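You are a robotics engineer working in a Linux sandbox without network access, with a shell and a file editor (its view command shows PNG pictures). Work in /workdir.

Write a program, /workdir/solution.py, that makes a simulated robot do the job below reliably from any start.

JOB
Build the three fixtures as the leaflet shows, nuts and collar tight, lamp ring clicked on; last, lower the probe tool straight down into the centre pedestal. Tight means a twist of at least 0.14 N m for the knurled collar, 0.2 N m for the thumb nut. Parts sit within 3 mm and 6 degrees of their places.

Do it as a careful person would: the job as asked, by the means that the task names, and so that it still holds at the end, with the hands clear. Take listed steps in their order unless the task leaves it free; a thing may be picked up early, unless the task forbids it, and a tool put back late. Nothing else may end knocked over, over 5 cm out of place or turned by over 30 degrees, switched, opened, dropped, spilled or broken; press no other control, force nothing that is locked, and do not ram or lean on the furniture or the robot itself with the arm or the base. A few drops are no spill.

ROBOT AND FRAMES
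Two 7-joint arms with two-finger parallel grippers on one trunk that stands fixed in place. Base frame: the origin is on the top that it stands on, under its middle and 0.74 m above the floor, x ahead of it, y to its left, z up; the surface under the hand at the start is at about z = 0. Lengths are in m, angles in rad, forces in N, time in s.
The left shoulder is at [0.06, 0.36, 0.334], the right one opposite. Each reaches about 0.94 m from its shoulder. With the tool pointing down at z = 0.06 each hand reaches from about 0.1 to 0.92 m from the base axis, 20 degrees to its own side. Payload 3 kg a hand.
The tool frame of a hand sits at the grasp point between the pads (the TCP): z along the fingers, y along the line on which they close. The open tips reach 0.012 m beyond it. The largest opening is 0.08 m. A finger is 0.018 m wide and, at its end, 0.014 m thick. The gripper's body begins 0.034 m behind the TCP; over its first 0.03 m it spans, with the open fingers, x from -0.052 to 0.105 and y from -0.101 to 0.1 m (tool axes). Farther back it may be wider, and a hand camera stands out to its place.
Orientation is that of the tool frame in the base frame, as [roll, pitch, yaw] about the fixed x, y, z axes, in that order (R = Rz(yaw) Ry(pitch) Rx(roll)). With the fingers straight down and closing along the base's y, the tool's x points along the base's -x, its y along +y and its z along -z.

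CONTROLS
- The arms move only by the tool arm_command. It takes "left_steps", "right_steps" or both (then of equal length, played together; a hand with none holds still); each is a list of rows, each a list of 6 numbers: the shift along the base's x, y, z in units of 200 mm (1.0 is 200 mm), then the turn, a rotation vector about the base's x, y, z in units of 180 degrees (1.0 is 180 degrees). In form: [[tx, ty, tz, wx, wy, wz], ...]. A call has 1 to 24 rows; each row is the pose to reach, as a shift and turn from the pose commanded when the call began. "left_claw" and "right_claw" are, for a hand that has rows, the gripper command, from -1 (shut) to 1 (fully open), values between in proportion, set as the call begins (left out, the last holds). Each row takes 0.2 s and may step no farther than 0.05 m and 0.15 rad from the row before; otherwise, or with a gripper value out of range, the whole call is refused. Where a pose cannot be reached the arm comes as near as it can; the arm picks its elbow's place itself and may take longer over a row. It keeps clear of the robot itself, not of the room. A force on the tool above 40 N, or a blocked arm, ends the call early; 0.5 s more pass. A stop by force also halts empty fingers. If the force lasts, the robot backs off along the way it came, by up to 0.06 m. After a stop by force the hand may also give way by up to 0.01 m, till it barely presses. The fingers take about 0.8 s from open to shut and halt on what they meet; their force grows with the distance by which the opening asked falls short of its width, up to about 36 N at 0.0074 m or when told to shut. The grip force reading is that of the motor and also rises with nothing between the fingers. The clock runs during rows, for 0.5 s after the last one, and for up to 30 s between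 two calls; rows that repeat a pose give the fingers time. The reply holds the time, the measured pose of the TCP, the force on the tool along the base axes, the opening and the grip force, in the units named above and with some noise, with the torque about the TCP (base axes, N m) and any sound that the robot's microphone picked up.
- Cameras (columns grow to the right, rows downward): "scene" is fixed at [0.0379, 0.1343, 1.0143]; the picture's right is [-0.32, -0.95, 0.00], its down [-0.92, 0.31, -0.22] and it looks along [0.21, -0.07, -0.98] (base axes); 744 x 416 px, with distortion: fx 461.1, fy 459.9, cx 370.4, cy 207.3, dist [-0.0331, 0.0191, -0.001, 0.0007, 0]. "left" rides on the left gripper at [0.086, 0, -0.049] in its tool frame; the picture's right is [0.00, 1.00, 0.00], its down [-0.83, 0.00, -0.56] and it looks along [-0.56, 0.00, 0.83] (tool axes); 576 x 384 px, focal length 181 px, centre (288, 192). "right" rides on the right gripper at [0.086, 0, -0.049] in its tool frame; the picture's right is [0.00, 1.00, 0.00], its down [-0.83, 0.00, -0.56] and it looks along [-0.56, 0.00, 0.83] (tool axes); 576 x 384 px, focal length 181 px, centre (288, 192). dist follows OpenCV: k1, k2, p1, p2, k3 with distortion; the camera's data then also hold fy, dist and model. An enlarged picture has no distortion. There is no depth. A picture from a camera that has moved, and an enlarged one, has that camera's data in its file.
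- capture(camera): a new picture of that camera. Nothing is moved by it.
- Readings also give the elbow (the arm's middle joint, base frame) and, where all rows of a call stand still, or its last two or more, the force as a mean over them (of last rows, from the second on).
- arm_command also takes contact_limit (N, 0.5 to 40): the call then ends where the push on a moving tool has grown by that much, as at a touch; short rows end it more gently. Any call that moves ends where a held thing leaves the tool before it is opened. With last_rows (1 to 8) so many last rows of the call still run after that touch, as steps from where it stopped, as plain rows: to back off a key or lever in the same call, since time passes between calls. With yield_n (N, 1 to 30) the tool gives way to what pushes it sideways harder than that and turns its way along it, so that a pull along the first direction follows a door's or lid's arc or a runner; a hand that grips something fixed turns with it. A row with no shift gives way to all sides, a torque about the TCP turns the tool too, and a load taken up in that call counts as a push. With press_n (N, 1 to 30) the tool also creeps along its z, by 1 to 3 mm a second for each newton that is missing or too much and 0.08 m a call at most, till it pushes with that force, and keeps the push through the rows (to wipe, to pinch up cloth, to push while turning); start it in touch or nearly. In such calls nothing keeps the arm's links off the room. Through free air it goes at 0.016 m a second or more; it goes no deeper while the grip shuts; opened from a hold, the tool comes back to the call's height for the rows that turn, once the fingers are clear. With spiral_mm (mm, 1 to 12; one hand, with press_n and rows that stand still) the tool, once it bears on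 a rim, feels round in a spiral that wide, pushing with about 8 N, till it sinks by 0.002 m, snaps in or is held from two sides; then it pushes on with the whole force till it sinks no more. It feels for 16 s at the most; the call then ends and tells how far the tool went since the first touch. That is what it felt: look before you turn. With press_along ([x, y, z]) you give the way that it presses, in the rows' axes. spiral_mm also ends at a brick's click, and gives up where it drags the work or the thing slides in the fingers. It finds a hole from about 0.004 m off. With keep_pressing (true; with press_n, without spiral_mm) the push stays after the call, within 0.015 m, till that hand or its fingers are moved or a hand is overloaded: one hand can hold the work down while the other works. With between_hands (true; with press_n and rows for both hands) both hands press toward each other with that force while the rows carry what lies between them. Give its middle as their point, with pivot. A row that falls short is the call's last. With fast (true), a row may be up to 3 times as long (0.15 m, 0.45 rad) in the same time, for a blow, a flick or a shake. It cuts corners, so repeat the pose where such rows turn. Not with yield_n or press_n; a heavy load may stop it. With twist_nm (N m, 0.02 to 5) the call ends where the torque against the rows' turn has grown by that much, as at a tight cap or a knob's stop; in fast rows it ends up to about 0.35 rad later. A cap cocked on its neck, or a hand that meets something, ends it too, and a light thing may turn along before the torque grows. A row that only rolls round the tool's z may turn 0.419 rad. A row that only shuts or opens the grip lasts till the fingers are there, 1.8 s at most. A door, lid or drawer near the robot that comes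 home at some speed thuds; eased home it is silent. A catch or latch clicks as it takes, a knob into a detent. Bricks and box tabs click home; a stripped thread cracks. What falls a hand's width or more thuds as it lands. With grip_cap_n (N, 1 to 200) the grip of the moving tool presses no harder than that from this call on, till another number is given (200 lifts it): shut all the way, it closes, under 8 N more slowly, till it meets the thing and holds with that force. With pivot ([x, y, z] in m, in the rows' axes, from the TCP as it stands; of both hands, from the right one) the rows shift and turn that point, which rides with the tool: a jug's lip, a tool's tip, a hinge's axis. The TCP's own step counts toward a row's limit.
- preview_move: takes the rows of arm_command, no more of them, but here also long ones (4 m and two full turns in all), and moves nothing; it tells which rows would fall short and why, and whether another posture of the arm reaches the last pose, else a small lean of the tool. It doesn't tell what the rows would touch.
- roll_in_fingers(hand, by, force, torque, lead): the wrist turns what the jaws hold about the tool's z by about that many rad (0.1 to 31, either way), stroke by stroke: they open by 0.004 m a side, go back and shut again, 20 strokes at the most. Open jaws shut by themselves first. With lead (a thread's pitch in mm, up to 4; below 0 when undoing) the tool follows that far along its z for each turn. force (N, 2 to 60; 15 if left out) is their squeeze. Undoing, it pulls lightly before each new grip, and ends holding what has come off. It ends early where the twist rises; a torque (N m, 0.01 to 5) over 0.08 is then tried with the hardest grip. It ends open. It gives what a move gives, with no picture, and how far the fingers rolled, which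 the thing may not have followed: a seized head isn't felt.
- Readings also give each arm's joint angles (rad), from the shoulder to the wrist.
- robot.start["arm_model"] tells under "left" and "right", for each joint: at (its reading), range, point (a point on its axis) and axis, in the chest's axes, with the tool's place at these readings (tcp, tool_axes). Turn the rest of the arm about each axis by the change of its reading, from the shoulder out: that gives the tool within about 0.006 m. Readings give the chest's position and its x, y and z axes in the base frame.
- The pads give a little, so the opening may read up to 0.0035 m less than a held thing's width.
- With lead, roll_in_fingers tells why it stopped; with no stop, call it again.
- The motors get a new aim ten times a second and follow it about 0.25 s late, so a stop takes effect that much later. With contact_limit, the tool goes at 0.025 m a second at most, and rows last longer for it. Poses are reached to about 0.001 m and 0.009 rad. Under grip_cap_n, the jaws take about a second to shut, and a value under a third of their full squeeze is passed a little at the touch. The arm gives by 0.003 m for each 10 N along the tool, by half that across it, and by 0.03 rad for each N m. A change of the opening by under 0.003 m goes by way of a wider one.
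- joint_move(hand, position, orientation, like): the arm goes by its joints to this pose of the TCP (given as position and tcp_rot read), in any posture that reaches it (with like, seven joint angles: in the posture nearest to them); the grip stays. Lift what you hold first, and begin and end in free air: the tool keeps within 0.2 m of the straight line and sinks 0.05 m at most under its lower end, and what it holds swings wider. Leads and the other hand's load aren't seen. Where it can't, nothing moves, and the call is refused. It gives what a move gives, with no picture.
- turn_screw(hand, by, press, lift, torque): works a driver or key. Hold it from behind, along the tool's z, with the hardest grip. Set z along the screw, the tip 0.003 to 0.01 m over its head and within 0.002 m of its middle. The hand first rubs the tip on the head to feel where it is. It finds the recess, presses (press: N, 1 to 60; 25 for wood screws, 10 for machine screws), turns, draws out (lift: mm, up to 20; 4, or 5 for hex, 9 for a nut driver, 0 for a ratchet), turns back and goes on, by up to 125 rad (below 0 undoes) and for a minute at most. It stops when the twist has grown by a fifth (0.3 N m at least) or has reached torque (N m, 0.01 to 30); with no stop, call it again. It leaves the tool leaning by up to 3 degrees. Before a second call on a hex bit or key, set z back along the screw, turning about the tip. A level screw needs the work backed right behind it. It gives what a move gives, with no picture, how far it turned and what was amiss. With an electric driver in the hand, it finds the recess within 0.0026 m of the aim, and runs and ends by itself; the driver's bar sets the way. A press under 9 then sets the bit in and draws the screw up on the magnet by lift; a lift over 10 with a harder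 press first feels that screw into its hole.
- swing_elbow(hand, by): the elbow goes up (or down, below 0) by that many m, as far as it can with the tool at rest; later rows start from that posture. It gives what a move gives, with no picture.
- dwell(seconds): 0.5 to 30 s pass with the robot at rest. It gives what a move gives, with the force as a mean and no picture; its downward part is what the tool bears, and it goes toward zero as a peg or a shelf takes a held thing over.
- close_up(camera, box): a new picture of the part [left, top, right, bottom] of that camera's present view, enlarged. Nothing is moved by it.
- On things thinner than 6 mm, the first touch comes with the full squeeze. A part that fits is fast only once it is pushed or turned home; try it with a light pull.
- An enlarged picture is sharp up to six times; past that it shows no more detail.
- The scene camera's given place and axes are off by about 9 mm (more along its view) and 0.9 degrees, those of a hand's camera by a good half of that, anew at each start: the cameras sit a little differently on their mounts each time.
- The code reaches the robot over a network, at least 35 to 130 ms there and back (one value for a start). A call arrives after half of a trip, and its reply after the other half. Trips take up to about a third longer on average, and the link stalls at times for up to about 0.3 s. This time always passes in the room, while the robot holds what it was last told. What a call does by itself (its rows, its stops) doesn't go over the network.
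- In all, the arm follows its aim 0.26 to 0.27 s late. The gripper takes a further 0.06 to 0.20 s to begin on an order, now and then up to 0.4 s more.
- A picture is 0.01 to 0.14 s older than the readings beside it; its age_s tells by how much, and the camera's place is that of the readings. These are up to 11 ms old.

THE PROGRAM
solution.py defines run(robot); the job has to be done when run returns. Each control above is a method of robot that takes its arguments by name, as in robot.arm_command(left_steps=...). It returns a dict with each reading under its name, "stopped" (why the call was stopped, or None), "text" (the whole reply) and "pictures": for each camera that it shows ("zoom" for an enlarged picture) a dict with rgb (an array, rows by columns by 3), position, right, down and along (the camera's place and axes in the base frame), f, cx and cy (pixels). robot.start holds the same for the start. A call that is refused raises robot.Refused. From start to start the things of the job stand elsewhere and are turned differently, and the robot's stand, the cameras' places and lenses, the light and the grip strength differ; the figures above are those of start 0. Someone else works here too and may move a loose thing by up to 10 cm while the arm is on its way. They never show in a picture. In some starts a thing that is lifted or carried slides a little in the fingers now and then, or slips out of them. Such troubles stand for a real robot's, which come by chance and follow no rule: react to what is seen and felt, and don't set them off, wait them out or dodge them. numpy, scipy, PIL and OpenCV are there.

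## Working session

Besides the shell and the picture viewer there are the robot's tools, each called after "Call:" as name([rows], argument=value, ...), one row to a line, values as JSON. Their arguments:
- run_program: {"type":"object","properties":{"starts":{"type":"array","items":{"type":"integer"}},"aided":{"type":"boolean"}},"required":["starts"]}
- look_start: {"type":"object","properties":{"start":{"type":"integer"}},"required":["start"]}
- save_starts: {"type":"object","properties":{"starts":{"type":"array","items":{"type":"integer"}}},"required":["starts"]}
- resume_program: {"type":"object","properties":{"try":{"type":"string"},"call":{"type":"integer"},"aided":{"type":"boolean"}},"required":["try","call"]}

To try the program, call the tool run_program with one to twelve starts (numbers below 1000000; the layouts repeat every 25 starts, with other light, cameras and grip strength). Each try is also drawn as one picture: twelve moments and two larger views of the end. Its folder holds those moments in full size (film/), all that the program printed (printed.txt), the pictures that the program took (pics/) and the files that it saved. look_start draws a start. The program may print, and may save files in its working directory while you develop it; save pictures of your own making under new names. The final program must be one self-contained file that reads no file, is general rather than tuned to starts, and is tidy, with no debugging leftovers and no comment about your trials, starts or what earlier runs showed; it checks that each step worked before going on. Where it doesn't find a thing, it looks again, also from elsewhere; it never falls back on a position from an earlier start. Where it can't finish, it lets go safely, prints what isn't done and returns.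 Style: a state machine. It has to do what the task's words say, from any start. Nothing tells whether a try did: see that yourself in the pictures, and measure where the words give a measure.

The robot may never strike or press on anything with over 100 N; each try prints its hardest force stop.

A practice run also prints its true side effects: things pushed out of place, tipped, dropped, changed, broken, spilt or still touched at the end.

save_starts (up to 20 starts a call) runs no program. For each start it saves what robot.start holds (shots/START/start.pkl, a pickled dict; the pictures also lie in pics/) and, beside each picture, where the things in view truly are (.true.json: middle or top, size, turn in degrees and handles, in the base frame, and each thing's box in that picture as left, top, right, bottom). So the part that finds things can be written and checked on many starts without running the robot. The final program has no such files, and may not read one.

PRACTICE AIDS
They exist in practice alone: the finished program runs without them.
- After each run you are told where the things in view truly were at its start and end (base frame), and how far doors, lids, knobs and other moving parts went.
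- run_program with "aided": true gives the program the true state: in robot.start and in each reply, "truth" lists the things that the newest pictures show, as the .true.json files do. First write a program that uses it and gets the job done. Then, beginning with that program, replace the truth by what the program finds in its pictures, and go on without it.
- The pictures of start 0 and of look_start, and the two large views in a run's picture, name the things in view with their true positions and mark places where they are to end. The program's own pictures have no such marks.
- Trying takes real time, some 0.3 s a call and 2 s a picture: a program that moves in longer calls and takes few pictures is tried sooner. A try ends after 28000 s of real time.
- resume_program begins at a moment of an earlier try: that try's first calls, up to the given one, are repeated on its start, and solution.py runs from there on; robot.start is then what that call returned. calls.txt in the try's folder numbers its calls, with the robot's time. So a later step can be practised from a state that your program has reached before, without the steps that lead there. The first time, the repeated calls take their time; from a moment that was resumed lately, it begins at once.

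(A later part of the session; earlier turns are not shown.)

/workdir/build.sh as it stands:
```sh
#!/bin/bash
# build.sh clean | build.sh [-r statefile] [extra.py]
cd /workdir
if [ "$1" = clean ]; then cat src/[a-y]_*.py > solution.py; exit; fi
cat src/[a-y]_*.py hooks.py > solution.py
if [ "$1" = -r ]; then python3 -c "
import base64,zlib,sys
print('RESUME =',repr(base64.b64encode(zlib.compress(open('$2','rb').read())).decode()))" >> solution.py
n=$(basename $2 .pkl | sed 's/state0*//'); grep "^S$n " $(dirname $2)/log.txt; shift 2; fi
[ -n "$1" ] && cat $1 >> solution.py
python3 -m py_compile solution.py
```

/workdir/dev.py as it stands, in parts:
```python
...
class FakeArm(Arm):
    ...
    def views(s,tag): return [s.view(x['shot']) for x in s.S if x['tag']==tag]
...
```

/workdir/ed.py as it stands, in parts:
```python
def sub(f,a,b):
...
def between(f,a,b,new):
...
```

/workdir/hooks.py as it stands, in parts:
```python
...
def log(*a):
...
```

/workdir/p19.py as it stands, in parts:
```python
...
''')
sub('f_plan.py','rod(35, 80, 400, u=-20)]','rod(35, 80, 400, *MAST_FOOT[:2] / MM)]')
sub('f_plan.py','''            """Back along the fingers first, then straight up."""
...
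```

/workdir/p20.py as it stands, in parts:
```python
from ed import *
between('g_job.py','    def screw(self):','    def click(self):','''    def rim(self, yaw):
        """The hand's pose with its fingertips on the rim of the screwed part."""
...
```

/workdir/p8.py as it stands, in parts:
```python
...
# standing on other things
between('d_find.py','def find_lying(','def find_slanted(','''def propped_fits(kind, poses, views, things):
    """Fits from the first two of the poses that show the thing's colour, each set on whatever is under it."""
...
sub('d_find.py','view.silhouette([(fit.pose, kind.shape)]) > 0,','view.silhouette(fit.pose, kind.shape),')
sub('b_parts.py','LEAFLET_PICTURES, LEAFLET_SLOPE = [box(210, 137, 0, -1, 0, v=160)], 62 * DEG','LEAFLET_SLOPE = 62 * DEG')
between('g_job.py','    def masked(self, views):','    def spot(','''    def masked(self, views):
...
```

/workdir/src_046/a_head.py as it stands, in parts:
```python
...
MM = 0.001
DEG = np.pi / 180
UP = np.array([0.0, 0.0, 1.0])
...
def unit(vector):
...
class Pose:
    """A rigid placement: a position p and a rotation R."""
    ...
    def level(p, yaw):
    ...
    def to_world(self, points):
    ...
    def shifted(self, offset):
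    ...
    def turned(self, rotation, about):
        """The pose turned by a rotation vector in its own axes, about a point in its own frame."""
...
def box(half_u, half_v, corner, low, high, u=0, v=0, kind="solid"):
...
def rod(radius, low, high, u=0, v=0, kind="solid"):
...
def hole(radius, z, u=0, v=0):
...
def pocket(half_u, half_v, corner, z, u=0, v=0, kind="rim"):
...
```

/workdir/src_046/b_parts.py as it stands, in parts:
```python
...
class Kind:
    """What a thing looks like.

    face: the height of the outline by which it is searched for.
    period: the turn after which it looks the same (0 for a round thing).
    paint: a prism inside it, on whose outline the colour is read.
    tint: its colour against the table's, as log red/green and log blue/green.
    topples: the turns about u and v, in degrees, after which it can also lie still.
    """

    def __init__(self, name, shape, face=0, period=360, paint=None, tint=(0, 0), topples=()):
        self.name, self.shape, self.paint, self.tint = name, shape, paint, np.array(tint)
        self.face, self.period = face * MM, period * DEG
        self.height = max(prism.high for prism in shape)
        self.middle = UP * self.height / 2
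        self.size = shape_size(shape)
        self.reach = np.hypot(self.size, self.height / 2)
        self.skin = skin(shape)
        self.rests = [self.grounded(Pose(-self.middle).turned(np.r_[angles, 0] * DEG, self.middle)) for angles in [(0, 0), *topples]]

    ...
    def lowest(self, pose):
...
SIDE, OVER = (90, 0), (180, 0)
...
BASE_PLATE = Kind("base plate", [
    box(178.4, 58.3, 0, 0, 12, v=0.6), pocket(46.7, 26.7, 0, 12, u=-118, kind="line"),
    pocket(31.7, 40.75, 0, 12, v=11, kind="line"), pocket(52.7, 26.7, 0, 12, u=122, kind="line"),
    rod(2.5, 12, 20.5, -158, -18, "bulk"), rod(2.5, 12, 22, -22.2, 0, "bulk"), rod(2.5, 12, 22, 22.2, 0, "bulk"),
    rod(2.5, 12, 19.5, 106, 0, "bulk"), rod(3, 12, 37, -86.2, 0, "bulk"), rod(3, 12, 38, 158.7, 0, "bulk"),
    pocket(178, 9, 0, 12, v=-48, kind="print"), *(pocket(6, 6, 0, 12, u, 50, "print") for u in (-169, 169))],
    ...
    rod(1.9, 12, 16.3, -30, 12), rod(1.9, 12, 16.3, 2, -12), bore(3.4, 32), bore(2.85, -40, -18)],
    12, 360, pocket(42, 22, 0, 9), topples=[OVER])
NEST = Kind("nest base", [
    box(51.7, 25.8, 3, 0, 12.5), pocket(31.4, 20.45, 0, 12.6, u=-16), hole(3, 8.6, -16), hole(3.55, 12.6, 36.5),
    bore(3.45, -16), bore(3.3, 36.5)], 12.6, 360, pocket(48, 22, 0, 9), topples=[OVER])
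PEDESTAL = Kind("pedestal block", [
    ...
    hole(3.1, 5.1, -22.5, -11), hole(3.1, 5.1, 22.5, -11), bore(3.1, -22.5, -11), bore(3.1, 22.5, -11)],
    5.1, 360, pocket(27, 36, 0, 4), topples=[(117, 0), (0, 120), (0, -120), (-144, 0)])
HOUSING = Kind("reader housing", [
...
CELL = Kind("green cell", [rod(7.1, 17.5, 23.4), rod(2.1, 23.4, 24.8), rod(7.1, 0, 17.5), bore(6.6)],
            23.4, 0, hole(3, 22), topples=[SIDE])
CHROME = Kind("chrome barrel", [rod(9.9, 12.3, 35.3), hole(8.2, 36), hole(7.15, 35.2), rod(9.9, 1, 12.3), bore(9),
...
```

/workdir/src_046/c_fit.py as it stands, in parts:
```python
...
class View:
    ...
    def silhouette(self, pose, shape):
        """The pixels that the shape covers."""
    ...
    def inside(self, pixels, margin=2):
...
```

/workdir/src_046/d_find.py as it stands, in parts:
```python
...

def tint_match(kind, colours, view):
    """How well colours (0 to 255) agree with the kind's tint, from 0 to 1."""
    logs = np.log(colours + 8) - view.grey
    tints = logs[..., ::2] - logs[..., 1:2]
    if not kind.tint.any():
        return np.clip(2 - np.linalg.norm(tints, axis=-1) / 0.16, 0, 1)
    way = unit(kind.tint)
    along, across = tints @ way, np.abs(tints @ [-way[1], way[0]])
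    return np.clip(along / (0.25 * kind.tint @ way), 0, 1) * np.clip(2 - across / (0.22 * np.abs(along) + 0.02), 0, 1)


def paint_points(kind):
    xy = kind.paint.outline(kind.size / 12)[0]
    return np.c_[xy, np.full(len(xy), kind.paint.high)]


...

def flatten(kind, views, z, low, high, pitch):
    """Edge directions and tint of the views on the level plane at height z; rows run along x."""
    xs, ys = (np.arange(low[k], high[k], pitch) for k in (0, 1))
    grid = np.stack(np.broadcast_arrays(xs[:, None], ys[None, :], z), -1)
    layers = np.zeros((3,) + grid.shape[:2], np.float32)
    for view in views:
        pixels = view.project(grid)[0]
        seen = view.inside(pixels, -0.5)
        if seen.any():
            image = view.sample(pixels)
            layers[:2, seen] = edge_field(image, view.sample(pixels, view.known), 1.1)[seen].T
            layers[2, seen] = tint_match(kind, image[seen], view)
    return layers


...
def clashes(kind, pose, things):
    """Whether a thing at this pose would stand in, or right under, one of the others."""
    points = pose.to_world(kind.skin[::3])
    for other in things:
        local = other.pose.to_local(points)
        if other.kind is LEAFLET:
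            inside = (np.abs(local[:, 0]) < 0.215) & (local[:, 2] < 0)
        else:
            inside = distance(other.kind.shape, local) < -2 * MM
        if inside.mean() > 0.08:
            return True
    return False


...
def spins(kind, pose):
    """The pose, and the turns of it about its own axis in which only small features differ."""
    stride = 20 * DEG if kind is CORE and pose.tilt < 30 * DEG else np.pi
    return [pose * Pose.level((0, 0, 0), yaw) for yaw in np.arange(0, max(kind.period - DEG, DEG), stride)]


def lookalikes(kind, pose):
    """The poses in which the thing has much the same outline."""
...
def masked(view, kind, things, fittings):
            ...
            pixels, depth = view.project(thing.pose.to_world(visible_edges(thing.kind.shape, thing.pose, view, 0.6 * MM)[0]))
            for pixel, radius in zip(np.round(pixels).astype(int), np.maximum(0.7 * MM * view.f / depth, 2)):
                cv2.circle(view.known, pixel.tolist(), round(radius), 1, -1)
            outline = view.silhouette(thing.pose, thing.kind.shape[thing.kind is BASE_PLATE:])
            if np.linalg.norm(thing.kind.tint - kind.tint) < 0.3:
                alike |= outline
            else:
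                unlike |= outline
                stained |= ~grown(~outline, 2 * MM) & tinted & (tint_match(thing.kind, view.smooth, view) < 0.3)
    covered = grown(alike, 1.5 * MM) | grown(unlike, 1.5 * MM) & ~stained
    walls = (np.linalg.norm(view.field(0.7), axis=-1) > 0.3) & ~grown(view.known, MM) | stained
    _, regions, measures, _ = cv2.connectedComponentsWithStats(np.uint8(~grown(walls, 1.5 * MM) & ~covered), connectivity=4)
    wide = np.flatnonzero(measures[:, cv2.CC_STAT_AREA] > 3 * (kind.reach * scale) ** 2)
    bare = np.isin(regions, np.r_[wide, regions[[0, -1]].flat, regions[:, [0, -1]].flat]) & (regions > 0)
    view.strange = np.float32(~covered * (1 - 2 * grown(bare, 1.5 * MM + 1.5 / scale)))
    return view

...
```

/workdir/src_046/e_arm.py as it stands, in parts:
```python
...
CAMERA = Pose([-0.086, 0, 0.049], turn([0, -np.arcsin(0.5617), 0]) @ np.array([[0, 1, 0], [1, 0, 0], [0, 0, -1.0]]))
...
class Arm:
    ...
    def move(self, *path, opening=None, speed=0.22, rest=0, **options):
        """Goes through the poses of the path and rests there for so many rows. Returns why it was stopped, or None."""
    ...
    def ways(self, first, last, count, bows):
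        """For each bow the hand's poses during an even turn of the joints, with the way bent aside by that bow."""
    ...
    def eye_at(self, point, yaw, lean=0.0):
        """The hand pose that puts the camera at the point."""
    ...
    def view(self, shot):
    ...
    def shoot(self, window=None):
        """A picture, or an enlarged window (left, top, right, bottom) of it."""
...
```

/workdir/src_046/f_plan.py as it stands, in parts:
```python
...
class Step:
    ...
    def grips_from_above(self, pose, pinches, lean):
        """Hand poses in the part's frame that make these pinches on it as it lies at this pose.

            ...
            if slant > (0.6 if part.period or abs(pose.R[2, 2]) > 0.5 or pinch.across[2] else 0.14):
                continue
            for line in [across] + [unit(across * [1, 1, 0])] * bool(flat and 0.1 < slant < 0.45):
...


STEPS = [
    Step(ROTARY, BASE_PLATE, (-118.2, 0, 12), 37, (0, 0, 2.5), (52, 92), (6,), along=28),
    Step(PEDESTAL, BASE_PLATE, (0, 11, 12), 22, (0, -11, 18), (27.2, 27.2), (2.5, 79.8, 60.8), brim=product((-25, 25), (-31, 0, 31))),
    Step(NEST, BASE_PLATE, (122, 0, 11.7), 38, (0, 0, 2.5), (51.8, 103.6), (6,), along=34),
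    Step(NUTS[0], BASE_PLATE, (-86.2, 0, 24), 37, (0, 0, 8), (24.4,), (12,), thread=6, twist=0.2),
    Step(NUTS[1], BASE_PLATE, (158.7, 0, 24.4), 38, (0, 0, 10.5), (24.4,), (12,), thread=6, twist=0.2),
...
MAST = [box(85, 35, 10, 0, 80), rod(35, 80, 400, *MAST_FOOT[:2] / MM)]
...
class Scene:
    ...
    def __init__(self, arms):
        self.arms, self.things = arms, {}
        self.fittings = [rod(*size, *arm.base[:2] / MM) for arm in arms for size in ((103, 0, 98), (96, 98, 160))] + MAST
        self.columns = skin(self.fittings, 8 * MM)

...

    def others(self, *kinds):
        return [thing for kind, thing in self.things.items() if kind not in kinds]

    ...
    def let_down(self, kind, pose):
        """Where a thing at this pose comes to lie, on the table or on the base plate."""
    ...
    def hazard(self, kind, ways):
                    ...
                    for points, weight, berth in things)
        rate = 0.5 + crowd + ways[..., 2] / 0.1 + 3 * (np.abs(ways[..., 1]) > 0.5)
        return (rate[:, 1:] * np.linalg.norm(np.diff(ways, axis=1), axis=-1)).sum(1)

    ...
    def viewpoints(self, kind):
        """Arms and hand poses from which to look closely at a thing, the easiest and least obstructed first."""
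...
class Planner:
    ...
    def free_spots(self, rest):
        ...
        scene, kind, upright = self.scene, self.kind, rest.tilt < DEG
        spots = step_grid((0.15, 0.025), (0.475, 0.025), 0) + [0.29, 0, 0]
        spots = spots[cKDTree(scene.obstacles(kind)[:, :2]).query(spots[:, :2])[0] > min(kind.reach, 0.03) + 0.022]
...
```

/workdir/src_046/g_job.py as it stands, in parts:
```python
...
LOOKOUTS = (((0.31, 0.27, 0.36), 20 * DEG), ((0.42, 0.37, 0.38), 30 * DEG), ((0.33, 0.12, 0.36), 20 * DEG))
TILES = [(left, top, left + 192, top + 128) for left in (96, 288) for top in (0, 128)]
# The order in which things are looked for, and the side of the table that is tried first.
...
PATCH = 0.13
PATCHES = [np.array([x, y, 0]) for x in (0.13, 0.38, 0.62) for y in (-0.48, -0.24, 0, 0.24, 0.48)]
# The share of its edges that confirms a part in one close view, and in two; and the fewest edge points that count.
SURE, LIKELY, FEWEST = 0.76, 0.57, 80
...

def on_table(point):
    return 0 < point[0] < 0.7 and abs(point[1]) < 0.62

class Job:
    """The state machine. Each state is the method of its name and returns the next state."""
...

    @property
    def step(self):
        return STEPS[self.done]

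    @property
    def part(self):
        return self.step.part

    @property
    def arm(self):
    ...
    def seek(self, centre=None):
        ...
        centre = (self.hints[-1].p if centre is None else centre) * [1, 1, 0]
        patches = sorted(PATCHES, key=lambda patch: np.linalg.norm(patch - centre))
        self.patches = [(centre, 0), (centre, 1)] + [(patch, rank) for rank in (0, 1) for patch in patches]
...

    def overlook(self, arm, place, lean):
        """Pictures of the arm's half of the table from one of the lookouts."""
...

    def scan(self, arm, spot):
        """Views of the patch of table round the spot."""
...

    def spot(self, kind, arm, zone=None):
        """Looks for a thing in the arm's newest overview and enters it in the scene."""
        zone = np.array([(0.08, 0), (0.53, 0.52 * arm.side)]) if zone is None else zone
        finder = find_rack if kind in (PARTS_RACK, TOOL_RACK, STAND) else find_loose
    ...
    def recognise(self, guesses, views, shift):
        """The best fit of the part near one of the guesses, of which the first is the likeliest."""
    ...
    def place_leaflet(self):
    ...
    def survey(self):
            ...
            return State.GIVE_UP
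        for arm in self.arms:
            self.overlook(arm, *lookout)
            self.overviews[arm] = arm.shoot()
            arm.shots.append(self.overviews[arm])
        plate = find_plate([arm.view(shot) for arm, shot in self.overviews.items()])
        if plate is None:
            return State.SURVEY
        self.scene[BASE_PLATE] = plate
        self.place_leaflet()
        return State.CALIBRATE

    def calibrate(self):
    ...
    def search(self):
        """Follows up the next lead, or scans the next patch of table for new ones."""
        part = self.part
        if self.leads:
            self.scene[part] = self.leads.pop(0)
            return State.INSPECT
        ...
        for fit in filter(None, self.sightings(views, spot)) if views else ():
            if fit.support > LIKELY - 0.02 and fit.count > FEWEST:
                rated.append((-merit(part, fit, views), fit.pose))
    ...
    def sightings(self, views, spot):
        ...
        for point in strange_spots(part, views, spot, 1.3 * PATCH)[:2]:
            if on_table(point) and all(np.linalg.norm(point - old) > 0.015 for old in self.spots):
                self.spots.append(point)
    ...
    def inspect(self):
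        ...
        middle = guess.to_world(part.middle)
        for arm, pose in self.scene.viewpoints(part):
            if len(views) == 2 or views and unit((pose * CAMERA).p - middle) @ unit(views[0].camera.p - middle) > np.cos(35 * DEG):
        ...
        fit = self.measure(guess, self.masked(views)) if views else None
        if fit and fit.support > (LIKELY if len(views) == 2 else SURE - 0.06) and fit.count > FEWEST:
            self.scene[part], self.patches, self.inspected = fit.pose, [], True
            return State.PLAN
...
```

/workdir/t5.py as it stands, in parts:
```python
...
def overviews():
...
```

```bash
cd /workdir; cat > p21.py <<'E'
from ed import *
# base model
sub('f_plan.py','''        self.fittings = [rod(*size, *arm.base[:2] / MM) for arm in arms for size in ((103, 0, 98), (96, 98, 160))] + MAST
''','''        self.fittings = MAST + [prism for x, y, _ in (arm.base / MM for arm in arms) for prism in (
            rod(78, 0, 30, x, y), rod(88, 30, 98, x, y), rod(96, 98, 160, x, y), box(72, 100, 20, 0, 98, x - 87, y))]
''')
# bench
sub('f_plan.py','''    def others(self, *kinds):''','''    @property
    def centre(self):
        """The point abreast of the robot that the things of the job lie evenly on either side of."""
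        return np.array([0, self[BASE_PLATE].p[1] + 0.05 if BASE_PLATE in self.things else 0, 0])

    def on_table(self, point):
        return 0 < point[0] < 0.62 and abs(point[1] - self.centre[1]) < 0.62

    def others(self, *kinds):''')
sub('f_plan.py','3 * (np.abs(ways[..., 1]) > 0.5)','3 * (np.abs(ways[..., 1] - self.centre[1]) > 0.5)')
sub('f_plan.py','0) + [0.29, 0, 0]','0) + [0.29, 0, 0] + scene.centre')
between('g_job.py','def on_table(point)','class Job','')
sub('g_job.py','TILES = [(left, top, left + 192, top + 128) for left in (96, 288) for top in (0, 128)]','TILES = [(left, top, left + 207, top + 138) for left in (81, 288) for top in (0, 138)]')
sub('g_job.py','PATCHES = [np.array([x, y, 0]) for x in (0.13, 0.38, 0.62) for y in (-0.48, -0.24, 0, 0.24, 0.48)]','PATCHES = np.array(list(product((0.13, 0.36, 0.54), (-0.48, -0.24, 0, 0.24, 0.48), [0])))')
sub('g_job.py','sorted(PATCHES, key','sorted(PATCHES + self.scene.centre, key')
between('g_job.py','    def overlook(self','    def scan(self','''    def overlook(self, place, lean):
        """Pictures of each arm's half of the table from one of the lookouts."""
        for arm in sorted(self.arms, key=lambda arm: -arm.side * self.scene.centre[1]):
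            pose = arm.eye_at(self.scene.centre + np.multiply(place, (1, arm.side, 1)), 0, lean)
            arm.move(arm.pose.shifted(UP * max(0.33 - arm.pose.p[2], 0)), pose, rest=3)
            self.tiles[arm], self.overviews[arm] = [arm.shoot(window) for window in TILES], arm.shoot()
            arm.shots.append(self.overviews[arm])

''')
sub('g_job.py','''    def spot(self, kind, arm, zone=None):''','''    def spot(self, kind, arm):''')
sub('g_job.py','''        zone = np.array([(0.08, 0), (0.53, 0.52 * arm.side)]) if zone is None else zone''','''        zone = self.scene.centre[:2] + [(0.08, 0), (0.57, 0.52 * arm.side)]''')
sub('g_job.py','''        for arm in self.arms:
            self.overlook(arm, *lookout)
            self.overviews[arm] = arm.shoot()
            arm.shots.append(self.overviews[arm])
''','''        centre = self.scene.centre
        self.overlook(*lookout)
''')
sub('g_job.py','''        self.scene[BASE_PLATE] = plate
        self.place_leaflet()''','''        self.scene[BASE_PLATE] = plate
        if np.linalg.norm(self.scene.centre - centre) > 0.04:
            self.overlook(*lookout)
        self.place_leaflet()''')
sub('g_job.py','''            if fit.support > LIKELY - 0.02 and fit.count > FEWEST:''','''            if fit.support > LIKELY - 0.02 and fit.count > FEWEST and self.scene.on_table(fit.pose.p):''')
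sub('g_job.py','if on_table(point) and all(','if all(')
# same place
sub('d_find.py','''        if inside.mean() > 0.08:''','''        if inside.mean() > 0.08 or np.linalg.norm(other.pose.to_world(other.kind.middle) - pose.to_world(kind.middle)) < 5 * MM:''')
# hub, coat
sub('b_parts.py','''    topples: the turns about u and v, in degrees, after which it can also lie still.
''','''    topples: the turns about u and v, in degrees, after which it can also lie still.
    hub: the middle (u, v) of its most striking feature, if that is off its own middle.
    coat: the tint of its sides, if that is another.
''')
sub('b_parts.py','''tint=(0, 0), topples=()):
        self.name, self.shape, self.paint, self.tint = name, shape, paint, np.array(tint)
''','''tint=(0, 0), topples=(), hub=None, coat=None):
        self.name, self.shape, self.paint, self.tint, self.coat = name, shape, paint, np.array(tint), np.array(coat or tint)
        self.hubs = [np.r_[hub, 0] * MM] if hub else []
''')
sub('b_parts.py','pocket(42, 22, 0, 9), topples=[OVER])','pocket(42, 22, 0, 9), topples=[OVER], hub=(-14, 0))')
sub('b_parts.py','pocket(48, 22, 0, 9), topples=[OVER])','pocket(48, 22, 0, 9), topples=[OVER], hub=(-16, 0))')
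sub('b_parts.py','(0, -120), (-144, 0)])','(0, -120), (-144, 0)], hub=(0, -11))')
sub('b_parts.py','''23.4, 0, hole(3, 22), topples=[SIDE])''','''23.4, 0, hole(3, 22), topples=[SIDE], coat=(-0.75, -0.42))''')
sub('d_find.py','''    """The pose, and the turns of it about its own axis in which only small features differ."""''','''    """The pose, and the turns of it about its own axis or its hub in which much of it looks the same."""''')
sub('d_find.py','''    return [pose * Pose.level((0, 0, 0), yaw) for yaw in np.arange(0, max(kind.period - DEG, DEG), stride)]''',
'''    return ([pose * Pose.level((0, 0, 0), yaw) for yaw in np.arange(0, max(kind.period - DEG, DEG), stride)]
            + [pose.turned(UP * np.pi, hub) for hub in kind.hubs])''')
between('d_find.py','def tint_match(','def paint_points','''def tint_match(tint, colours, view):
    """How well colours (0 to 255) agree with the tint, from 0 to 1."""
    logs = np.log(colours + 8) - view.grey
    tints = logs[..., ::2] - logs[..., 1:2]
    if not tint.any():
        return np.clip(2 - np.linalg.norm(tints, axis=-1) / 0.16, 0, 1)
    way = unit(tint)
    along, across = tints @ way, np.abs(tints @ [-way[1], way[0]])
    return np.clip(along / (0.25 * tint @ way), 0, 1) * np.clip(2 - across / (0.22 * np.abs(along) + 0.02), 0, 1)


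''')
s=open('src/d_find.py').read().replace('tint_match(kind, ','tint_match(kind.tint, ').replace('tint_match(thing.kind, ','tint_match(thing.kind.tint, '); open('src/d_find.py','w').write(s)
sub('d_find.py','''def flatten(kind''','''def shows_coat(kind, pose, views):
    """Whether some of what lies within the thing's outline has the colour of its sides."""
    shares = (tint_match(kind.coat, view.smooth[view.silhouette(pose, kind.shape)], view) for view in views)
    return any(share.sum() > 0.08 * len(share) for share in shares)


def flatten(kind''')
between('g_job.py','        for arm, pose in self.scene.viewpoints(part):','                continue','''        for angle, (arm, pose) in product((35 * DEG, 20 * DEG), self.scene.viewpoints(part)):
            if len(views) == 2 or views and unit((pose * CAMERA).p - middle) @ unit(views[0].camera.p - middle) > np.cos(angle):
''')
sub('g_job.py','''        if fit and fit.support > (LIKELY if len(views) == 2 else SURE - 0.06) and fit.count > FEWEST:
''','''        if (fit and fit.support > (LIKELY if len(views) == 2 else SURE - 0.06) and fit.count > FEWEST
                and (fit.support > 0.9 or shows_coat(part, fit.pose, views))):
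''')
sub('g_job.py','''        part = self.part
        fit = self.recognise(lookalikes(part, guess), views, 6 * MM)
''','''        part, lying = self.part, self.scene.let_down(self.part, guess)
        aloft = part.lowest(guess) > -MM and np.abs(lying.to_world(part.skin) - guess.to_world(part.skin)).max() > MM
        fit = self.recognise([pose for each in [guess] * bool(aloft) + [lying] for pose in lookalikes(part, each)], views, 6 * MM)
''')
E
python3 p21.py; grep -n "on_table\|tint_match" src/*.py | cut -c1-170; cat dev.py | head -60; cat t4.py | head -40
```

```text
src/d_find.py:3:def tint_match(tint, colours, view):
src/d_find.py:25:        shares.append(tint_match(kind.tint, view.sample(pixels), view)[view.inside(pixels)])
src/d_find.py:31:    shares = (tint_match(kind.coat, view.smooth[view.silhouette(pose, kind.shape)], view) for view in views)
src/d_find.py:46:            layers[2, seen] = tint_match(kind.tint, image[seen], view)
src/d_find.py:191:    unlike, stained, tinted = np.zeros_like(alike), np.zeros_like(alike), tint_match(kind.tint, view.smooth, view) > 0.7
src/d_find.py:205:                stained |= ~grown(~outline, 2 * MM) & tinted & (tint_match(thing.kind.tint, view.smooth, view) < 0.3)
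src/d_find.py:222:        strange[seen], tinted[seen] = 1, tint_match(kind.tint, view.sample(pixels)[seen], view)
src/f_plan.py:170:    def on_table(self, point):
src/g_job.py:273:            if fit.support > LIKELY - 0.02 and fit.count > FEWEST and self.scene.on_table(fit.pose.p):
import os; os.environ["OMP_NUM_THREADS"]=os.environ["OPENBLAS_NUM_THREADS"]="1"
"""helpers for offline work"""
import pickle,glob,os
from PIL import Image
from mont import mont
_src=''.join(open(f).read() for f in sorted(glob.glob('/workdir/src/[a-y]_*.py')))
exec(compile(_src,'solution_src','exec'))
np.set_printoptions(precision=2,suppress=True,linewidth=200)
def overlay(view,items,gamma=0.7,crop=None,scale=1,size=None):
    im=(255*(view.smooth/255)**gamma).astype(np.uint8)
    if scale!=1: im=cv2.resize(im,None,fx=scale,fy=scale,interpolation=cv2.INTER_CUBIC)
    allp=[]
    for shape,pose in items:
        e=Edges(shape,pose,view,0.6*MM,np.clip(shape_size(shape)/25,0.6*MM,3*MM))
        if not len(e.points): continue
        e.match(0.4*MM); ok=(np.abs(e.errors(pose))<np.maximum(0.45*MM,1.1*e.scale))&(e.weight>0.25)
        allp.append(e.pixels)
        for p,o in zip(e.pixels,ok):
            cv2.circle(im,tuple(int(round(x*16)) for x in (p+.5)*scale-.5),12,(0,255,0) if o else (255,0,255),-1,cv2.LINE_AA,4)
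    I=Image.fromarray(im)
    if crop and allp:
        a=np.vstack(allp)*scale; lo=a.min(0)-crop; hi=a.max(0)+crop
        I=I.crop((int(max(lo[0],0)),int(max(lo[1],0)),int(min(hi[0],I.width)),int(min(hi[1],I.height))))
    if size:
        k=min(size[0]/I.width,size[1]/I.height); I=I.resize((int(I.width*k),int(I.height*k)),Image.LANCZOS)
    return I.rotate(180)
def show(P): return '(%.1f %.1f %.1f yaw %.1f tilt %.1f)'%(*(P.p*1000),P.yaw/DEG,P.tilt/DEG)
import json
def load(start):
    f=sorted(glob.glob(f'/workdir/runs/01[01]_start{start}/shots.pkl'))[-1]
    return pickle.load(open(f,'rb'))
class FakeArm(Arm):
    def __init__(s,S,h):
        s.hand=h; s.side=1 if h=='left' else -1; s.mount=CAMERA; s.S=[x for x in S if x['hand']==h]
        for x in s.S:
            seen=given_camera(x['pic'])*CAMERA.inv()
            x['shot']=Shot(x['pic'],Pose(x['read'] if 'read' in x else seen.p-x['bias'],seen.R),x['opening'])
        s.shots=[x['shot'] for x in s.S if x['tag'] in('full','cal')]; s.match_readings()
    def views(s,tag): return [s.view(x['shot']) for x in s.S if x['tag']==tag]
def arms(st):
    S=load(st); A={h:FakeArm(S,h) for h in HANDS}
    f=f'/workdir/cache/mounts{st}.pkl'
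    if os.path.exists(f):
        M=pickle.load(open(f,'rb'))
        for h in HANDS: A[h].mount=Pose(*M[h])
    return A
def truth(start):
    T={}
    for f in glob.glob(f'/workdir/shots/{start}/pics/*.true.json'):
        for t in json.load(open(f))['things']: T[t['name']+(('L' if t['centre'][1]>0 else 'R') if 'nut' in t['name'] else '')]=t
    return T
from dev import *
import time,sys
class FakeRobot:
    def __init__(s,st): s.start=pickle.load(open(f'shots/{st}/start.pkl','rb'))
_old=open('t4old.py').read() if os.path.exists('t4old.py') else ''
def job_of(st):
    job=Job(FakeRobot(st)); sc=job.scene
    ks={k.name:k for k in [BASE_PLATE,LEAFLET,PARTS_RACK,TOOL_RACK,STAND]+[s.part for s in STEPS]}
    for n,(p,R) in pickle.load(open(f'cache/map{st}.pkl','rb')).items(): sc[ks[n]]=Pose(p,R)
    if STAND not in sc.things: sc[STAND]=Pose.level((0.33,0.213,0),-90*DEG)
    return job
if __name__=='__main__':
  cv2.setNumThreads(1)
  for st in map(int,sys.argv[1:]):
    job=job_of(st); sc=job.scene; out=[]; t0=time.time()
    for job.done,step in enumerate(STEPS):
        s=step.part.name[:6]; t1=time.time()
        for k in range(4):
            pose=sc[step.part]; r=job.plan(); p=job.chosen
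            if r is not State.APPROACH: s+=' %s(%.0f,%.0f)'%(r.name,*pose.p[:2]*1000); break
            if p.purpose is Purpose.SEAT:
                g=[room(x*p.grip.pose,p.grip.width+CLEARANCE,sc.obstacles(step.part))*1000 for x in(pose,p.goal)]
                s+=' %s'%(p.arm.hand[0].upper())+(' gap%.0f/%.0f'%tuple(g) if min(g)<5 else ''); break
            s+=' %s-%s%.0f'%(p.purpose.name.lower(),p.arm.hand[0],p.grip.pose.tilt/DEG)+(str(((p.goal.p-pose.p)[:2]*1000).round()) if p.purpose is Purpose.DRAG else ''); sc[step.part]=p.goal
        sc[step.part]=Pose.level((sc[step.host]*step.seat).p,-90*DEG); (len(s)>9 or time.time()-t1>4) and out.append(s+' %.0fs'%(time.time()-t1))
    print(st,'; '.join(out),'%.0fs'%(time.time()-t0),flush=True)
```

```bash
cd /workdir; (python3 t4.py 0 1 2 3 4 5 > o1.txt 2>&1 &  python3 t4.py 6 7 8 9 10 11 > o2.txt 2>&1; wait); cat o1.txt o2.txt; ./build.sh
```

```text
0 pedest fetch-r45 R 2s; second fetch-r15 L 3s; steel  fetch-l15 L 2s; blue r fetch-l45 L 3s; knurle R gap20/5 1s; lamp r fetch-l15 R 4s; reader fetch-r15 R 3s 24s
1 pedest fetch-r40 L 1s; nest b fetch-r45 R 3s; second fetch-r0 L 3s; blue r fetch-l40 L 3s; knurle R gap20/5 0s; reader fetch-r15 R 2s 18s
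steel plate: there is no way to grip it
2 pedest fetch-r40 R 3s; nest b fetch-r45 R 3s; second fetch-r15 L 4s; steel  INSPECT(325,172) 13s; blue r fetch-l45 L 3s; knurle R gap20/5 1s; lamp r fetch-l35 R 4s; reader fetch-r25 R 4s 40s
3 rotary R gap3/10 0s; pedest fetch-r15 R 2s; nest b fetch-r40 L 2s; second fetch-r25 L 5s; knurle fetch-l35 R gap20/5 6s; lamp r fetch-l25 R 5s; reader fetch-l0 R 3s 29s
4 rotary fetch-l15 L 2s; pedest fetch-r40 R 2s; nest b fetch-l25 L 2s; second fetch-r25 L 3s; steel  drag-l17[-57. -18.] drag-l24[  6. -60.] drag-l15[  0. -60.] drag-l15[ -5. -60.] 5s; blue r fetch-l40 L 5s; knurle R gap20/5 1s; lamp r fetch-l40 R 7s; reader fetch-l0 R 3s 32s
5 pedest fetch-r15 R 1s; second fetch-r0 L 3s; steel  drag-r10[-117.  -57.] fetch-l15 L 9s; blue r fetch-l40 L 5s; spring L gap2/20 1s; knurle R gap20/5 1s; lamp r fetch-l25 R 6s; reader fetch-r15 R 2s 30s
6 pedest fetch-r35 R 1s; nest b drag-r35[ 4. 60.] L 1s; second fetch-r15 L 3s; steel  drag-l32[-48. -36.] drag-l27[ 25. -54.] drag-l25[-60.  -5.] drag-l18[-20. -56.] 4s; blue r drag-l45[ 11. -59.] fetch-l35 L 5s; green  fetch-l25 R 6s; knurle R gap15/5 1s; lamp r fetch-l15 L 5s; reader fetch-r15 R 2s 31s
7 rotary R gap3/20 0s; pedest fetch-r25 R 2s; nest b drag-r50[18. 57.] fetch-l25 L 7s; second fetch-r25 L 3s; steel  fetch-l15 L 4s; blue r fetch-r25 L 5s; knurle R gap20/5 0s; lamp r drag-l45[ 50. -33.] fetch-l40 R 9s; reader fetch-r15 R gap3/20 2s 37s
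8 pedest fetch-r50 R 1s; nest b fetch-l25 L 2s; second fetch-r25 L 4s; green  fetch-l40 R 3s; knurle R gap15/5 0s; reader fetch-r25 R 3s 19s
9 pedest fetch-r50 R 1s; nest b fetch-r35 L 2s; second fetch-r15 L gap4/13 4s; steel  fetch-l25 L 4s; blue r fetch-l35 L 5s; knurle R gap20/5 1s; lamp r fetch-l35 R 5s; reader fetch-l0 R 3s 29s
10 pedest fetch-r55 R 2s; second fetch-r0 L 4s; steel  drag-l21[-28. -53.] drag-l22[-40. -45.] drag-l20[ -9. -59.] drag-l19[ -2. -60.] 6s; blue r fetch-l35 L 3s; green  fetch-l40 R 3s; knurle R gap20/5 0s; lamp r fetch-l25 R 4s; reader fetch-r35 R 2s 27s
11 pedest fetch-r15 R 1s; second fetch-r0 L 3s; steel  drag-l34[ 30. -52.] drag-r3[ 7. 60.] drag-l25[  6. -60.] drag-l15[-10.  59.] 3s; blue r fetch-l45 L 3s; knurle R gap20/5 1s; lamp r fetch-l15 R 7s; reader fetch-r25 R 4s 27s
```

```bash
cd /workdir; cat > x.py <<'E'
ONLY=(0,5,6)
_ns=Job.next_step
def next_step(self):
    while self.done<len(STEPS) and self.done not in ONLY: self.done+=1
    return _ns(self)
Job.next_step=next_step
E
./build.sh x.py; cat ls1
```

```text
#!/bin/bash
# one line per step: what happened
python3 - "$@" <<'E'
import re,sys
for d in sys.argv[1:]:
    print('==',d); cur=None; out=''; ns=0
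    for l in open(d+'/log.txt'):
        m=re.match(r'S(\d+) #(\d+) (\w+) (.*?) real (\d+) ?(.*)',l)
        if m:
            if m[3]!='SEARCH' and ns: out+=' search×%d'%ns; ns=0
            if m[3]=='NEXT_STEP': out+='\nS%s %ss %s:'%(m[1],m[5],m[4])
            elif m[3]=='APPROACH': out+=' %s%s'%(m[6].split()[-1].lower(),m[6][0].upper())
            elif m[3]=='SEARCH': ns+=1
            elif m[3]=='INSPECT': out+=' insp'
            elif m[3]=='GIVE_UP': out+=' GIVEUP(S%s)'%m[1]
        elif 'DROP' in l: out+=' DROP(%s)'%','.join('%.0f'%float(x) for x in re.findall(r'-?[\d.]+',l))
        elif l.startswith('PRINT') and 'Not done' not in l and 'Stopped' not in l: out+=' [%s]'%re.sub(r'it |the ','',l.split(': ',1)[1].strip())[:22]
        elif 'passed its limit' in l: out+=' 40N!'
        elif 'spiral' in l: out+=' spiral'
        elif 'REFUSED' in l: out+=' refused'
        elif 'Traceback' in l: out+=' CRASH'
    print('\n'.join(x for x in out.split('\n') if x and not re.fullmatch(r'S\d+ \d+s [a-z ]*:( insp)?( fetch[LR])?( seat[LR])?',x)))
E
```

Call:
run_program(starts=[2,4,10,11])

```text
start 2: the program ran to its end; ended at 289 s after 153 calls; force stops 0; side effects: none; picture: runs/049_start2/film.png
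truly, at the start (base frame, m): rotary base middle [0.247, 0.206, 0.009], turned -106.0 degrees; steel plate middle [0.325, 0.174, 0.005], turned -91.0 degrees; chrome barrel middle [0.405, 0.288, 0.022], turned -90.0 degrees; blue ring middle [0.18, 0.302, 0.005], turned -79.0 degrees; brass core middle [0.405, 0.246, 0.02], turned -90.0 degrees; trial key tool middle [0.405, -0.325, 0.056], turned -90.0 degrees; pedestal block middle [0.218, -0.448, 0.02], turned -104.0 degrees; green cell middle [0.341, 0.338, 0.013], turned -102.0 degrees; spring contact middle [0.405, 0.204, 0.024], turned -90.0 degrees; pedestal barrel middle [0.405, 0.162, 0.035], turned -90.0 degrees; trial probe tool middle [0.405, -0.269, 0.047], turned -90.0 degrees; nest base middle [0.178, -0.261, 0.006], turned -69.0 degrees; reader housing middle [0.269, -0.313, 0.007], turned -67.0 degrees; trial stylus tool middle [0.405, -0.381, 0.047], turned -90.0 degrees; knurled collar middle [0.322, 0.292, 0.007], turned -110.0 degrees; lamp ring middle [0.256, 0.324, 0.005], turned -75.0 degrees
truly, at the end (base frame, m): rotary base middle [0.31, 0.068, 0.021], turned -90.0 degrees; steel plate middle [0.31, 0.082, 0.027], turned -90.0 degrees; chrome barrel middle [0.31, 0.082, 0.034], turned -88.0 degrees; blue ring middle [0.18, 0.302, 0.005], turned -79.0 degrees; brass core middle [0.405, 0.246, 0.02], turned -90.0 degrees; trial key tool middle [0.405, -0.325, 0.056], turned -90.0 degrees; pedestal block middle [0.218, -0.448, 0.02], turned -104.0 degrees; green cell middle [0.341, 0.338, 0.013], turned -102.0 degrees; spring contact middle [0.405, 0.204, 0.024], turned -90.0 degrees; pedestal barrel middle [0.405, 0.162, 0.035], turned -90.0 degrees; trial probe tool middle [0.405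, -0.269, 0.047], turned -90.0 degrees; nest base middle [0.178, -0.261, 0.006], turned -69.0 degrees; reader housing middle [0.269, -0.313, 0.007], turned -67.0 degrees; trial stylus tool middle [0.405, -0.381, 0.047], turned -90.0 degrees; knurled collar middle [0.322, 0.292, 0.007], turned -110.0 degrees; lamp ring middle [0.256, 0.324, 0.005], turned -75.0 degrees

start 4: the program ran to its end; ended at 246 s after 144 calls; force stops 0; side effects: none; picture: runs/049_start4/film.png
truly, at the start (base frame, m): rotary base middle [0.119, 0.115, 0.009], turned -112.0 degrees; steel plate middle [0.268, 0.174, 0.003], turned -99.0 degrees; chrome barrel middle [0.405, 0.288, 0.022], turned -90.0 degrees; blue ring middle [0.209, 0.294, 0.005], turned -80.0 degrees; brass core middle [0.405, 0.246, 0.02], turned -90.0 degrees; trial key tool middle [0.405, -0.325, 0.056], turned -90.0 degrees; pedestal block middle [0.249, -0.383, 0.02], turned -83.0 degrees; green cell middle [0.44, 0.406, 0.013], turned -119.0 degrees; spring contact middle [0.405, 0.204, 0.024], turned -90.0 degrees; pedestal barrel middle [0.405, 0.162, 0.035], turned -90.0 degrees; trial probe tool middle [0.405, -0.269, 0.047], turned -90.0 degrees; nest base middle [0.215, -0.254, 0.006], turned -66.0 degrees; reader housing middle [0.329, -0.321, 0.007], turned -92.0 degrees; trial stylus tool middle [0.405, -0.381, 0.047], turned -90.0 degrees; knurled collar middle [0.325, 0.305, 0.007], turned -64.0 degrees; thumb nut middle [0.457, 0.351, 0.009], turned -102.0 degrees
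truly, at the end (base frame, m): rotary base middle [0.31, 0.068, 0.021], turned -90.0 degrees; steel plate middle [0.311, 0.082, 0.027], turned -90.0 degrees; chrome barrel middle [0.311, 0.082, 0.034], turned -90.0 degrees; blue ring middle [0.209, 0.294, 0.005], turned -80.0 degrees; brass core middle [0.405, 0.246, 0.02], turned -90.0 degrees; trial key tool middle [0.405, -0.325, 0.056], turned -90.0 degrees; pedestal block middle [0.249, -0.383, 0.02], turned -83.0 degrees; green cell middle [0.44, 0.406, 0.013], turned -119.0 degrees; spring contact middle [0.405, 0.204, 0.024], turned -90.0 degrees; pedestal barrel middle [0.405, 0.162, 0.035], turned -90.0 degrees; trial probe tool middle [0.405, -0.269, 0.047], turned -90.0 degrees; nest base middle [0.215, -0.254, 0.006], turned -66.0 degrees; reader housing middle [0.329, -0.321, 0.007], turned -92.0 degrees; trial stylus tool middle [0.405, -0.381, 0.047], turned -90.0 degrees; knurled collar middle [0.325, 0.305, 0.007], turned -64.0 degrees; lamp ring middle [0.223, 0.347, 0.005], turned -56.0 degrees

start 10: the program ran to its end; ended at 219 s after 119 calls; force stops 0; side effects: none; picture: runs/049_start10/film.png
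truly, at the start (base frame, m): steel plate middle [0.29, 0.237, 0.004], turned -124.0 degrees; chrome barrel middle [0.405, 0.288, 0.022], turned -90.0 degrees; blue ring middle [0.223, 0.249, 0.005], turned -67.0 degrees; brass core middle [0.405, 0.246, 0.02], turned -90.0 degrees; trial key tool middle [0.405, -0.325, 0.056], turned -90.0 degrees; pedestal block middle [0.183, -0.435, 0.02], turned -97.0 degrees; green cell middle [0.22, 0.366, 0.013], turned -113.0 degrees; spring contact middle [0.405, 0.204, 0.024], turned -90.0 degrees; pedestal barrel middle [0.405, 0.162, 0.035], turned -90.0 degrees; trial probe tool middle [0.405, -0.269, 0.047], turned -90.0 degrees; nest base middle [0.156, -0.196, 0.006], turned -120.0 degrees; reader housing middle [0.242, -0.316, 0.007], turned -53.0 degrees; trial stylus tool middle [0.405, -0.381, 0.047], turned -90.0 degrees; knurled collar middle [0.311, 0.307, 0.007], turned -75.0 degrees; lamp ring middle [0.273, 0.365, 0.005], turned -124.0 degrees; thumb nut middle [0.467, 0.381, 0.009], turned -117.0 degrees
truly, at the end (base frame, m): rotary base middle [0.31, 0.068, 0.021], turned -90.0 degrees; steel plate middle [0.31, 0.083, 0.027], turned 90.0 degrees; chrome barrel middle [0.31, 0.083, 0.034], turned -90.0 degrees; blue ring middle [0.223, 0.249, 0.005], turned -67.0 degrees; brass core middle [0.405, 0.246, 0.02], turned -90.0 degrees; trial key tool middle [0.405, -0.325, 0.056], turned -90.0 degrees; pedestal block middle [0.183, -0.435, 0.02], turned -97.0 degrees; green cell middle [0.22, 0.366, 0.013], turned -113.0 degrees; spring contact middle [0.405, 0.204, 0.024], turned -90.0 degrees; pedestal barrel middle [0.405, 0.162, 0.035], turned -90.0 degrees; trial probe tool middle [0.405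, -0.269, 0.047], turned -90.0 degrees; nest base middle [0.156, -0.196, 0.006], turned -120.0 degrees; reader housing middle [0.242, -0.316, 0.007], turned -53.0 degrees; trial stylus tool middle [0.405, -0.381, 0.047], turned -90.0 degrees; knurled collar middle [0.311, 0.307, 0.007], turned -75.0 degrees; lamp ring middle [0.273, 0.365, 0.005], turned -124.0 degrees

start 11: the program ran to its end; ended at 218 s after 115 calls; force stops 0; side effects: none; picture: runs/049_start11/film.png
truly, at the start (base frame, m): rotary base middle [0.171, 0.185, 0.009], turned -91.0 degrees; steel plate middle [0.249, 0.251, 0.003], turned -88.0 degrees; chrome barrel middle [0.405, 0.288, 0.022], turned -90.0 degrees; blue ring middle [0.186, 0.314, 0.005], turned -67.0 degrees; brass core middle [0.405, 0.246, 0.02], turned -90.0 degrees; trial key tool middle [0.405, -0.325, 0.056], turned -90.0 degrees; pedestal block middle [0.32, -0.397, 0.02], turned -90.0 degrees; green cell middle [0.456, 0.403, 0.013], turned -112.0 degrees; spring contact middle [0.405, 0.204, 0.024], turned -90.0 degrees; pedestal barrel middle [0.405, 0.162, 0.035], turned -90.0 degrees; trial probe tool middle [0.405, -0.269, 0.047], turned -90.0 degrees; nest base middle [0.159, -0.207, 0.006], turned -74.0 degrees; reader housing middle [0.289, -0.315, 0.007], turned -97.0 degrees; trial stylus tool middle [0.405, -0.381, 0.047], turned -90.0 degrees; knurled collar middle [0.309, 0.323, 0.007], turned -62.0 degrees; lamp ring middle [0.352, 0.419, 0.005], turned -68.0 degrees
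truly, at the end (base frame, m): rotary base middle [0.31, 0.068, 0.021], turned -90.0 degrees; steel plate middle [0.31, 0.082, 0.027], turned -90.0 degrees; chrome barrel middle [0.31, 0.082, 0.034], turned -87.0 degrees; blue ring middle [0.186, 0.314, 0.005], turned -67.0 degrees; brass core middle [0.405, 0.246, 0.02], turned -90.0 degrees; trial key tool middle [0.405, -0.325, 0.056], turned -90.0 degrees; pedestal block middle [0.32, -0.397, 0.02], turned -90.0 degrees; green cell middle [0.456, 0.403, 0.013], turned -112.0 degrees; spring contact middle [0.405, 0.204, 0.024], turned -90.0 degrees; pedestal barrel middle [0.405, 0.162, 0.035], turned -90.0 degrees; trial probe tool middle [0.405, -0.269, 0.047], turned -90.0 degrees; nest base middle [0.159, -0.207, 0.006], turned -74.0 degrees; reader housing middle [0.289, -0.315, 0.007], turned -97.0 degrees; trial stylus tool middle [0.405, -0.381, 0.047], turned -90.0 degrees; knurled collar middle [0.309, 0.323, 0.007], turned -62.0 degrees; lamp ring middle [0.352, 0.419, 0.005], turned -68.0 degrees
```

```bash
cd /workdir; ./ls1 runs/049_start*; grep -h "steel" runs/049_start*/log.txt | grep -v "^S" | cut -c1-150 | head -60
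```

```text
== runs/049_start10
S4 131s rotary base: seatR spiral
S14 172s pedestal block: seatL spiral
== runs/049_start11
S14 171s pedestal block: seatL spiral
== runs/049_start2
S14 164s pedestal block: seatL spiral
S24 218s steel plate: insp dragL search×2 insp seatR
== runs/049_start4

     steel plate (289.8 236.2 -2.4 y55.8 t7.1)
  FIT10 refine steel plate sup 0.78 n516 d=[0.61 0.49 0.04] (290.2 236.9 0.0 y56.1 t0.0)
  FIT11 refine steel plate sup 0.69 n516 d=[0.62 0.52 0.01] (290.2 237.0 4.9 y86.1 t180.0)
  FIT12 slanted steel plate sup 0.88 n517 d=[ 0.23 -0.26  1.25] (290.5 236.7 1.3 y56.1 t4.8)
  FIT13 refine steel plate sup 0.98 n281 d=[-0.19 -0.21 -0.1 ] (290.3 236.5 1.2 y56.5 t4.8)
  FIT14 in_hand steel plate sup 0.92 n250 d=[ 0.22 -0.01  0.16] (311.4 81.3 67.5 y-89.7 t0.4)
  FIT16 refine steel plate sup 0.95 n231 d=[0.49 0.   0.09] (310.5 82.8 23.6 y-90.3 t0.1)
     steel plate (248.0 250.5 -1.1 y92.5 t4.5)
  FIT10 refine steel plate sup 0.78 n476 d=[ 1.06  0.36 -0.01] (248.9 250.9 -0.0 y91.9 t0.1)
  FIT11 refine steel plate sup 0.66 n476 d=[0.67 0.43 0.04] (248.5 250.9 4.9 y-86.0 t180.0)
  FIT12 slanted steel plate sup 0.85 n511 d=[-0.41 -0.5  -1.5 ] (248.5 250.4 -1.5 y92.0 t7.7)
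  FIT13 refine steel plate sup 0.95 n278 d=[-0.15 -0.19 -0.07] (248.8 250.7 -0.1 y92.3 t0.1)
  FIT14 in_hand steel plate sup 0.94 n239 d=[-0.12  0.09  0.04] (310.6 107.7 67.4 y90.1 t0.3)
  FIT16 refine steel plate sup 1.00 n213 d=[-0.3  0.6  0.1] (309.9 82.4 23.8 y89.7 t0.1)
     steel plate (324.8 171.7 -2.6 y88.9 t4.7)
  FIT10 refine steel plate sup 0.66 n596 d=[1.27 1.59 0.18] (326.1 173.1 0.2 y85.8 t0.1)
  FIT11 refine steel plate sup 0.58 n596 d=[1.25 1.66 0.19] (326.1 173.2 5.1 y56.3 t180.0)
  FIT12 slanted steel plate sup 0.87 n627 d=[-0.99  0.56  1.73] (325.1 173.6 1.9 y88.9 t5.4)
  FIT13 refine steel plate sup 0.95 n221 d=[ 0.22 -0.65  0.11] (325.3 173.0 2.0 y88.8 t5.4)
  FIT14 refine steel plate sup 0.25 n661 d=[-1.11  1.34  0.  ] (309.2 82.4 23.6 y-79.6 t0.0)
  FIT15 refine steel plate sup 0.13 n738 d=[ 0.83  0.82 -0.  ] (326.2 173.8 2.0 y85.4 t5.4)
  FIT16 refine steel plate sup 0.95 n593 d=[ 0.75  0.41 -0.4 ] (273.4 161.3 -0.4 y108.5 t0.1)
  FIT17 refine steel plate sup 0.82 n593 d=[ 0.74  0.39 -0.4 ] (273.4 161.2 4.5 y49.8 t179.9)
  FIT18 slanted steel plate sup 0.93 n593 d=[ 0.04  0.14 -0.27] (273.4 161.4 -0.7 y108.6 t0.2)
  FIT19 refine steel plate sup 0.99 n278 d=[-0.14  0.22  0.02] (273.3 161.5 -0.4 y108.6 t0.1)
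  FIT20 in_hand steel plate sup 0.94 n241 d=[-0.15  0.    0.08] (310.6 81.1 68.0 y90.1 t0.2)
  FIT22 refine steel plate sup 0.99 n215 d=[0.37 0.09 0.15] (310.2 82.2 23.6 y90.3 t0.0)
     steel plate (267.1 172.9 -6.4 y81.4 t1.7)
  FIT14 refine steel plate sup 0.96 n552 d=[ 0.91  1.29 -0.27] (268.0 174.2 -0.3 y81.5 t0.1)
  FIT15 refine steel plate sup 0.86 n587 d=[ 0.84  1.26 -0.25] (267.9 174.2 4.6 y-79.9 t179.9)
  FIT16 slanted steel plate sup 0.95 n595 d=[ 0.04  0.09 -0.23] (268.0 174.3 -0.5 y81.5 t0.3)
  FIT17 refine steel plate sup 0.96 n278 d=[-0.12  0.16 -0.06] (267.9 174.4 -0.3 y81.5 t0.1)
  FIT18 in_hand steel plate sup 0.94 n240 d=[-0.23 -0.06 -0.1 ] (310.4 82.3 67.0 y89.9 t0.4)
  FIT20 refine steel plate sup 0.99 n193 d=[0.15 0.86 0.08] (310.6 83.4 23.6 y90.2 t0.0)
```

```bash
cd /workdir; ./build.sh; cp -r src src_050
```

```text
(no output)
```

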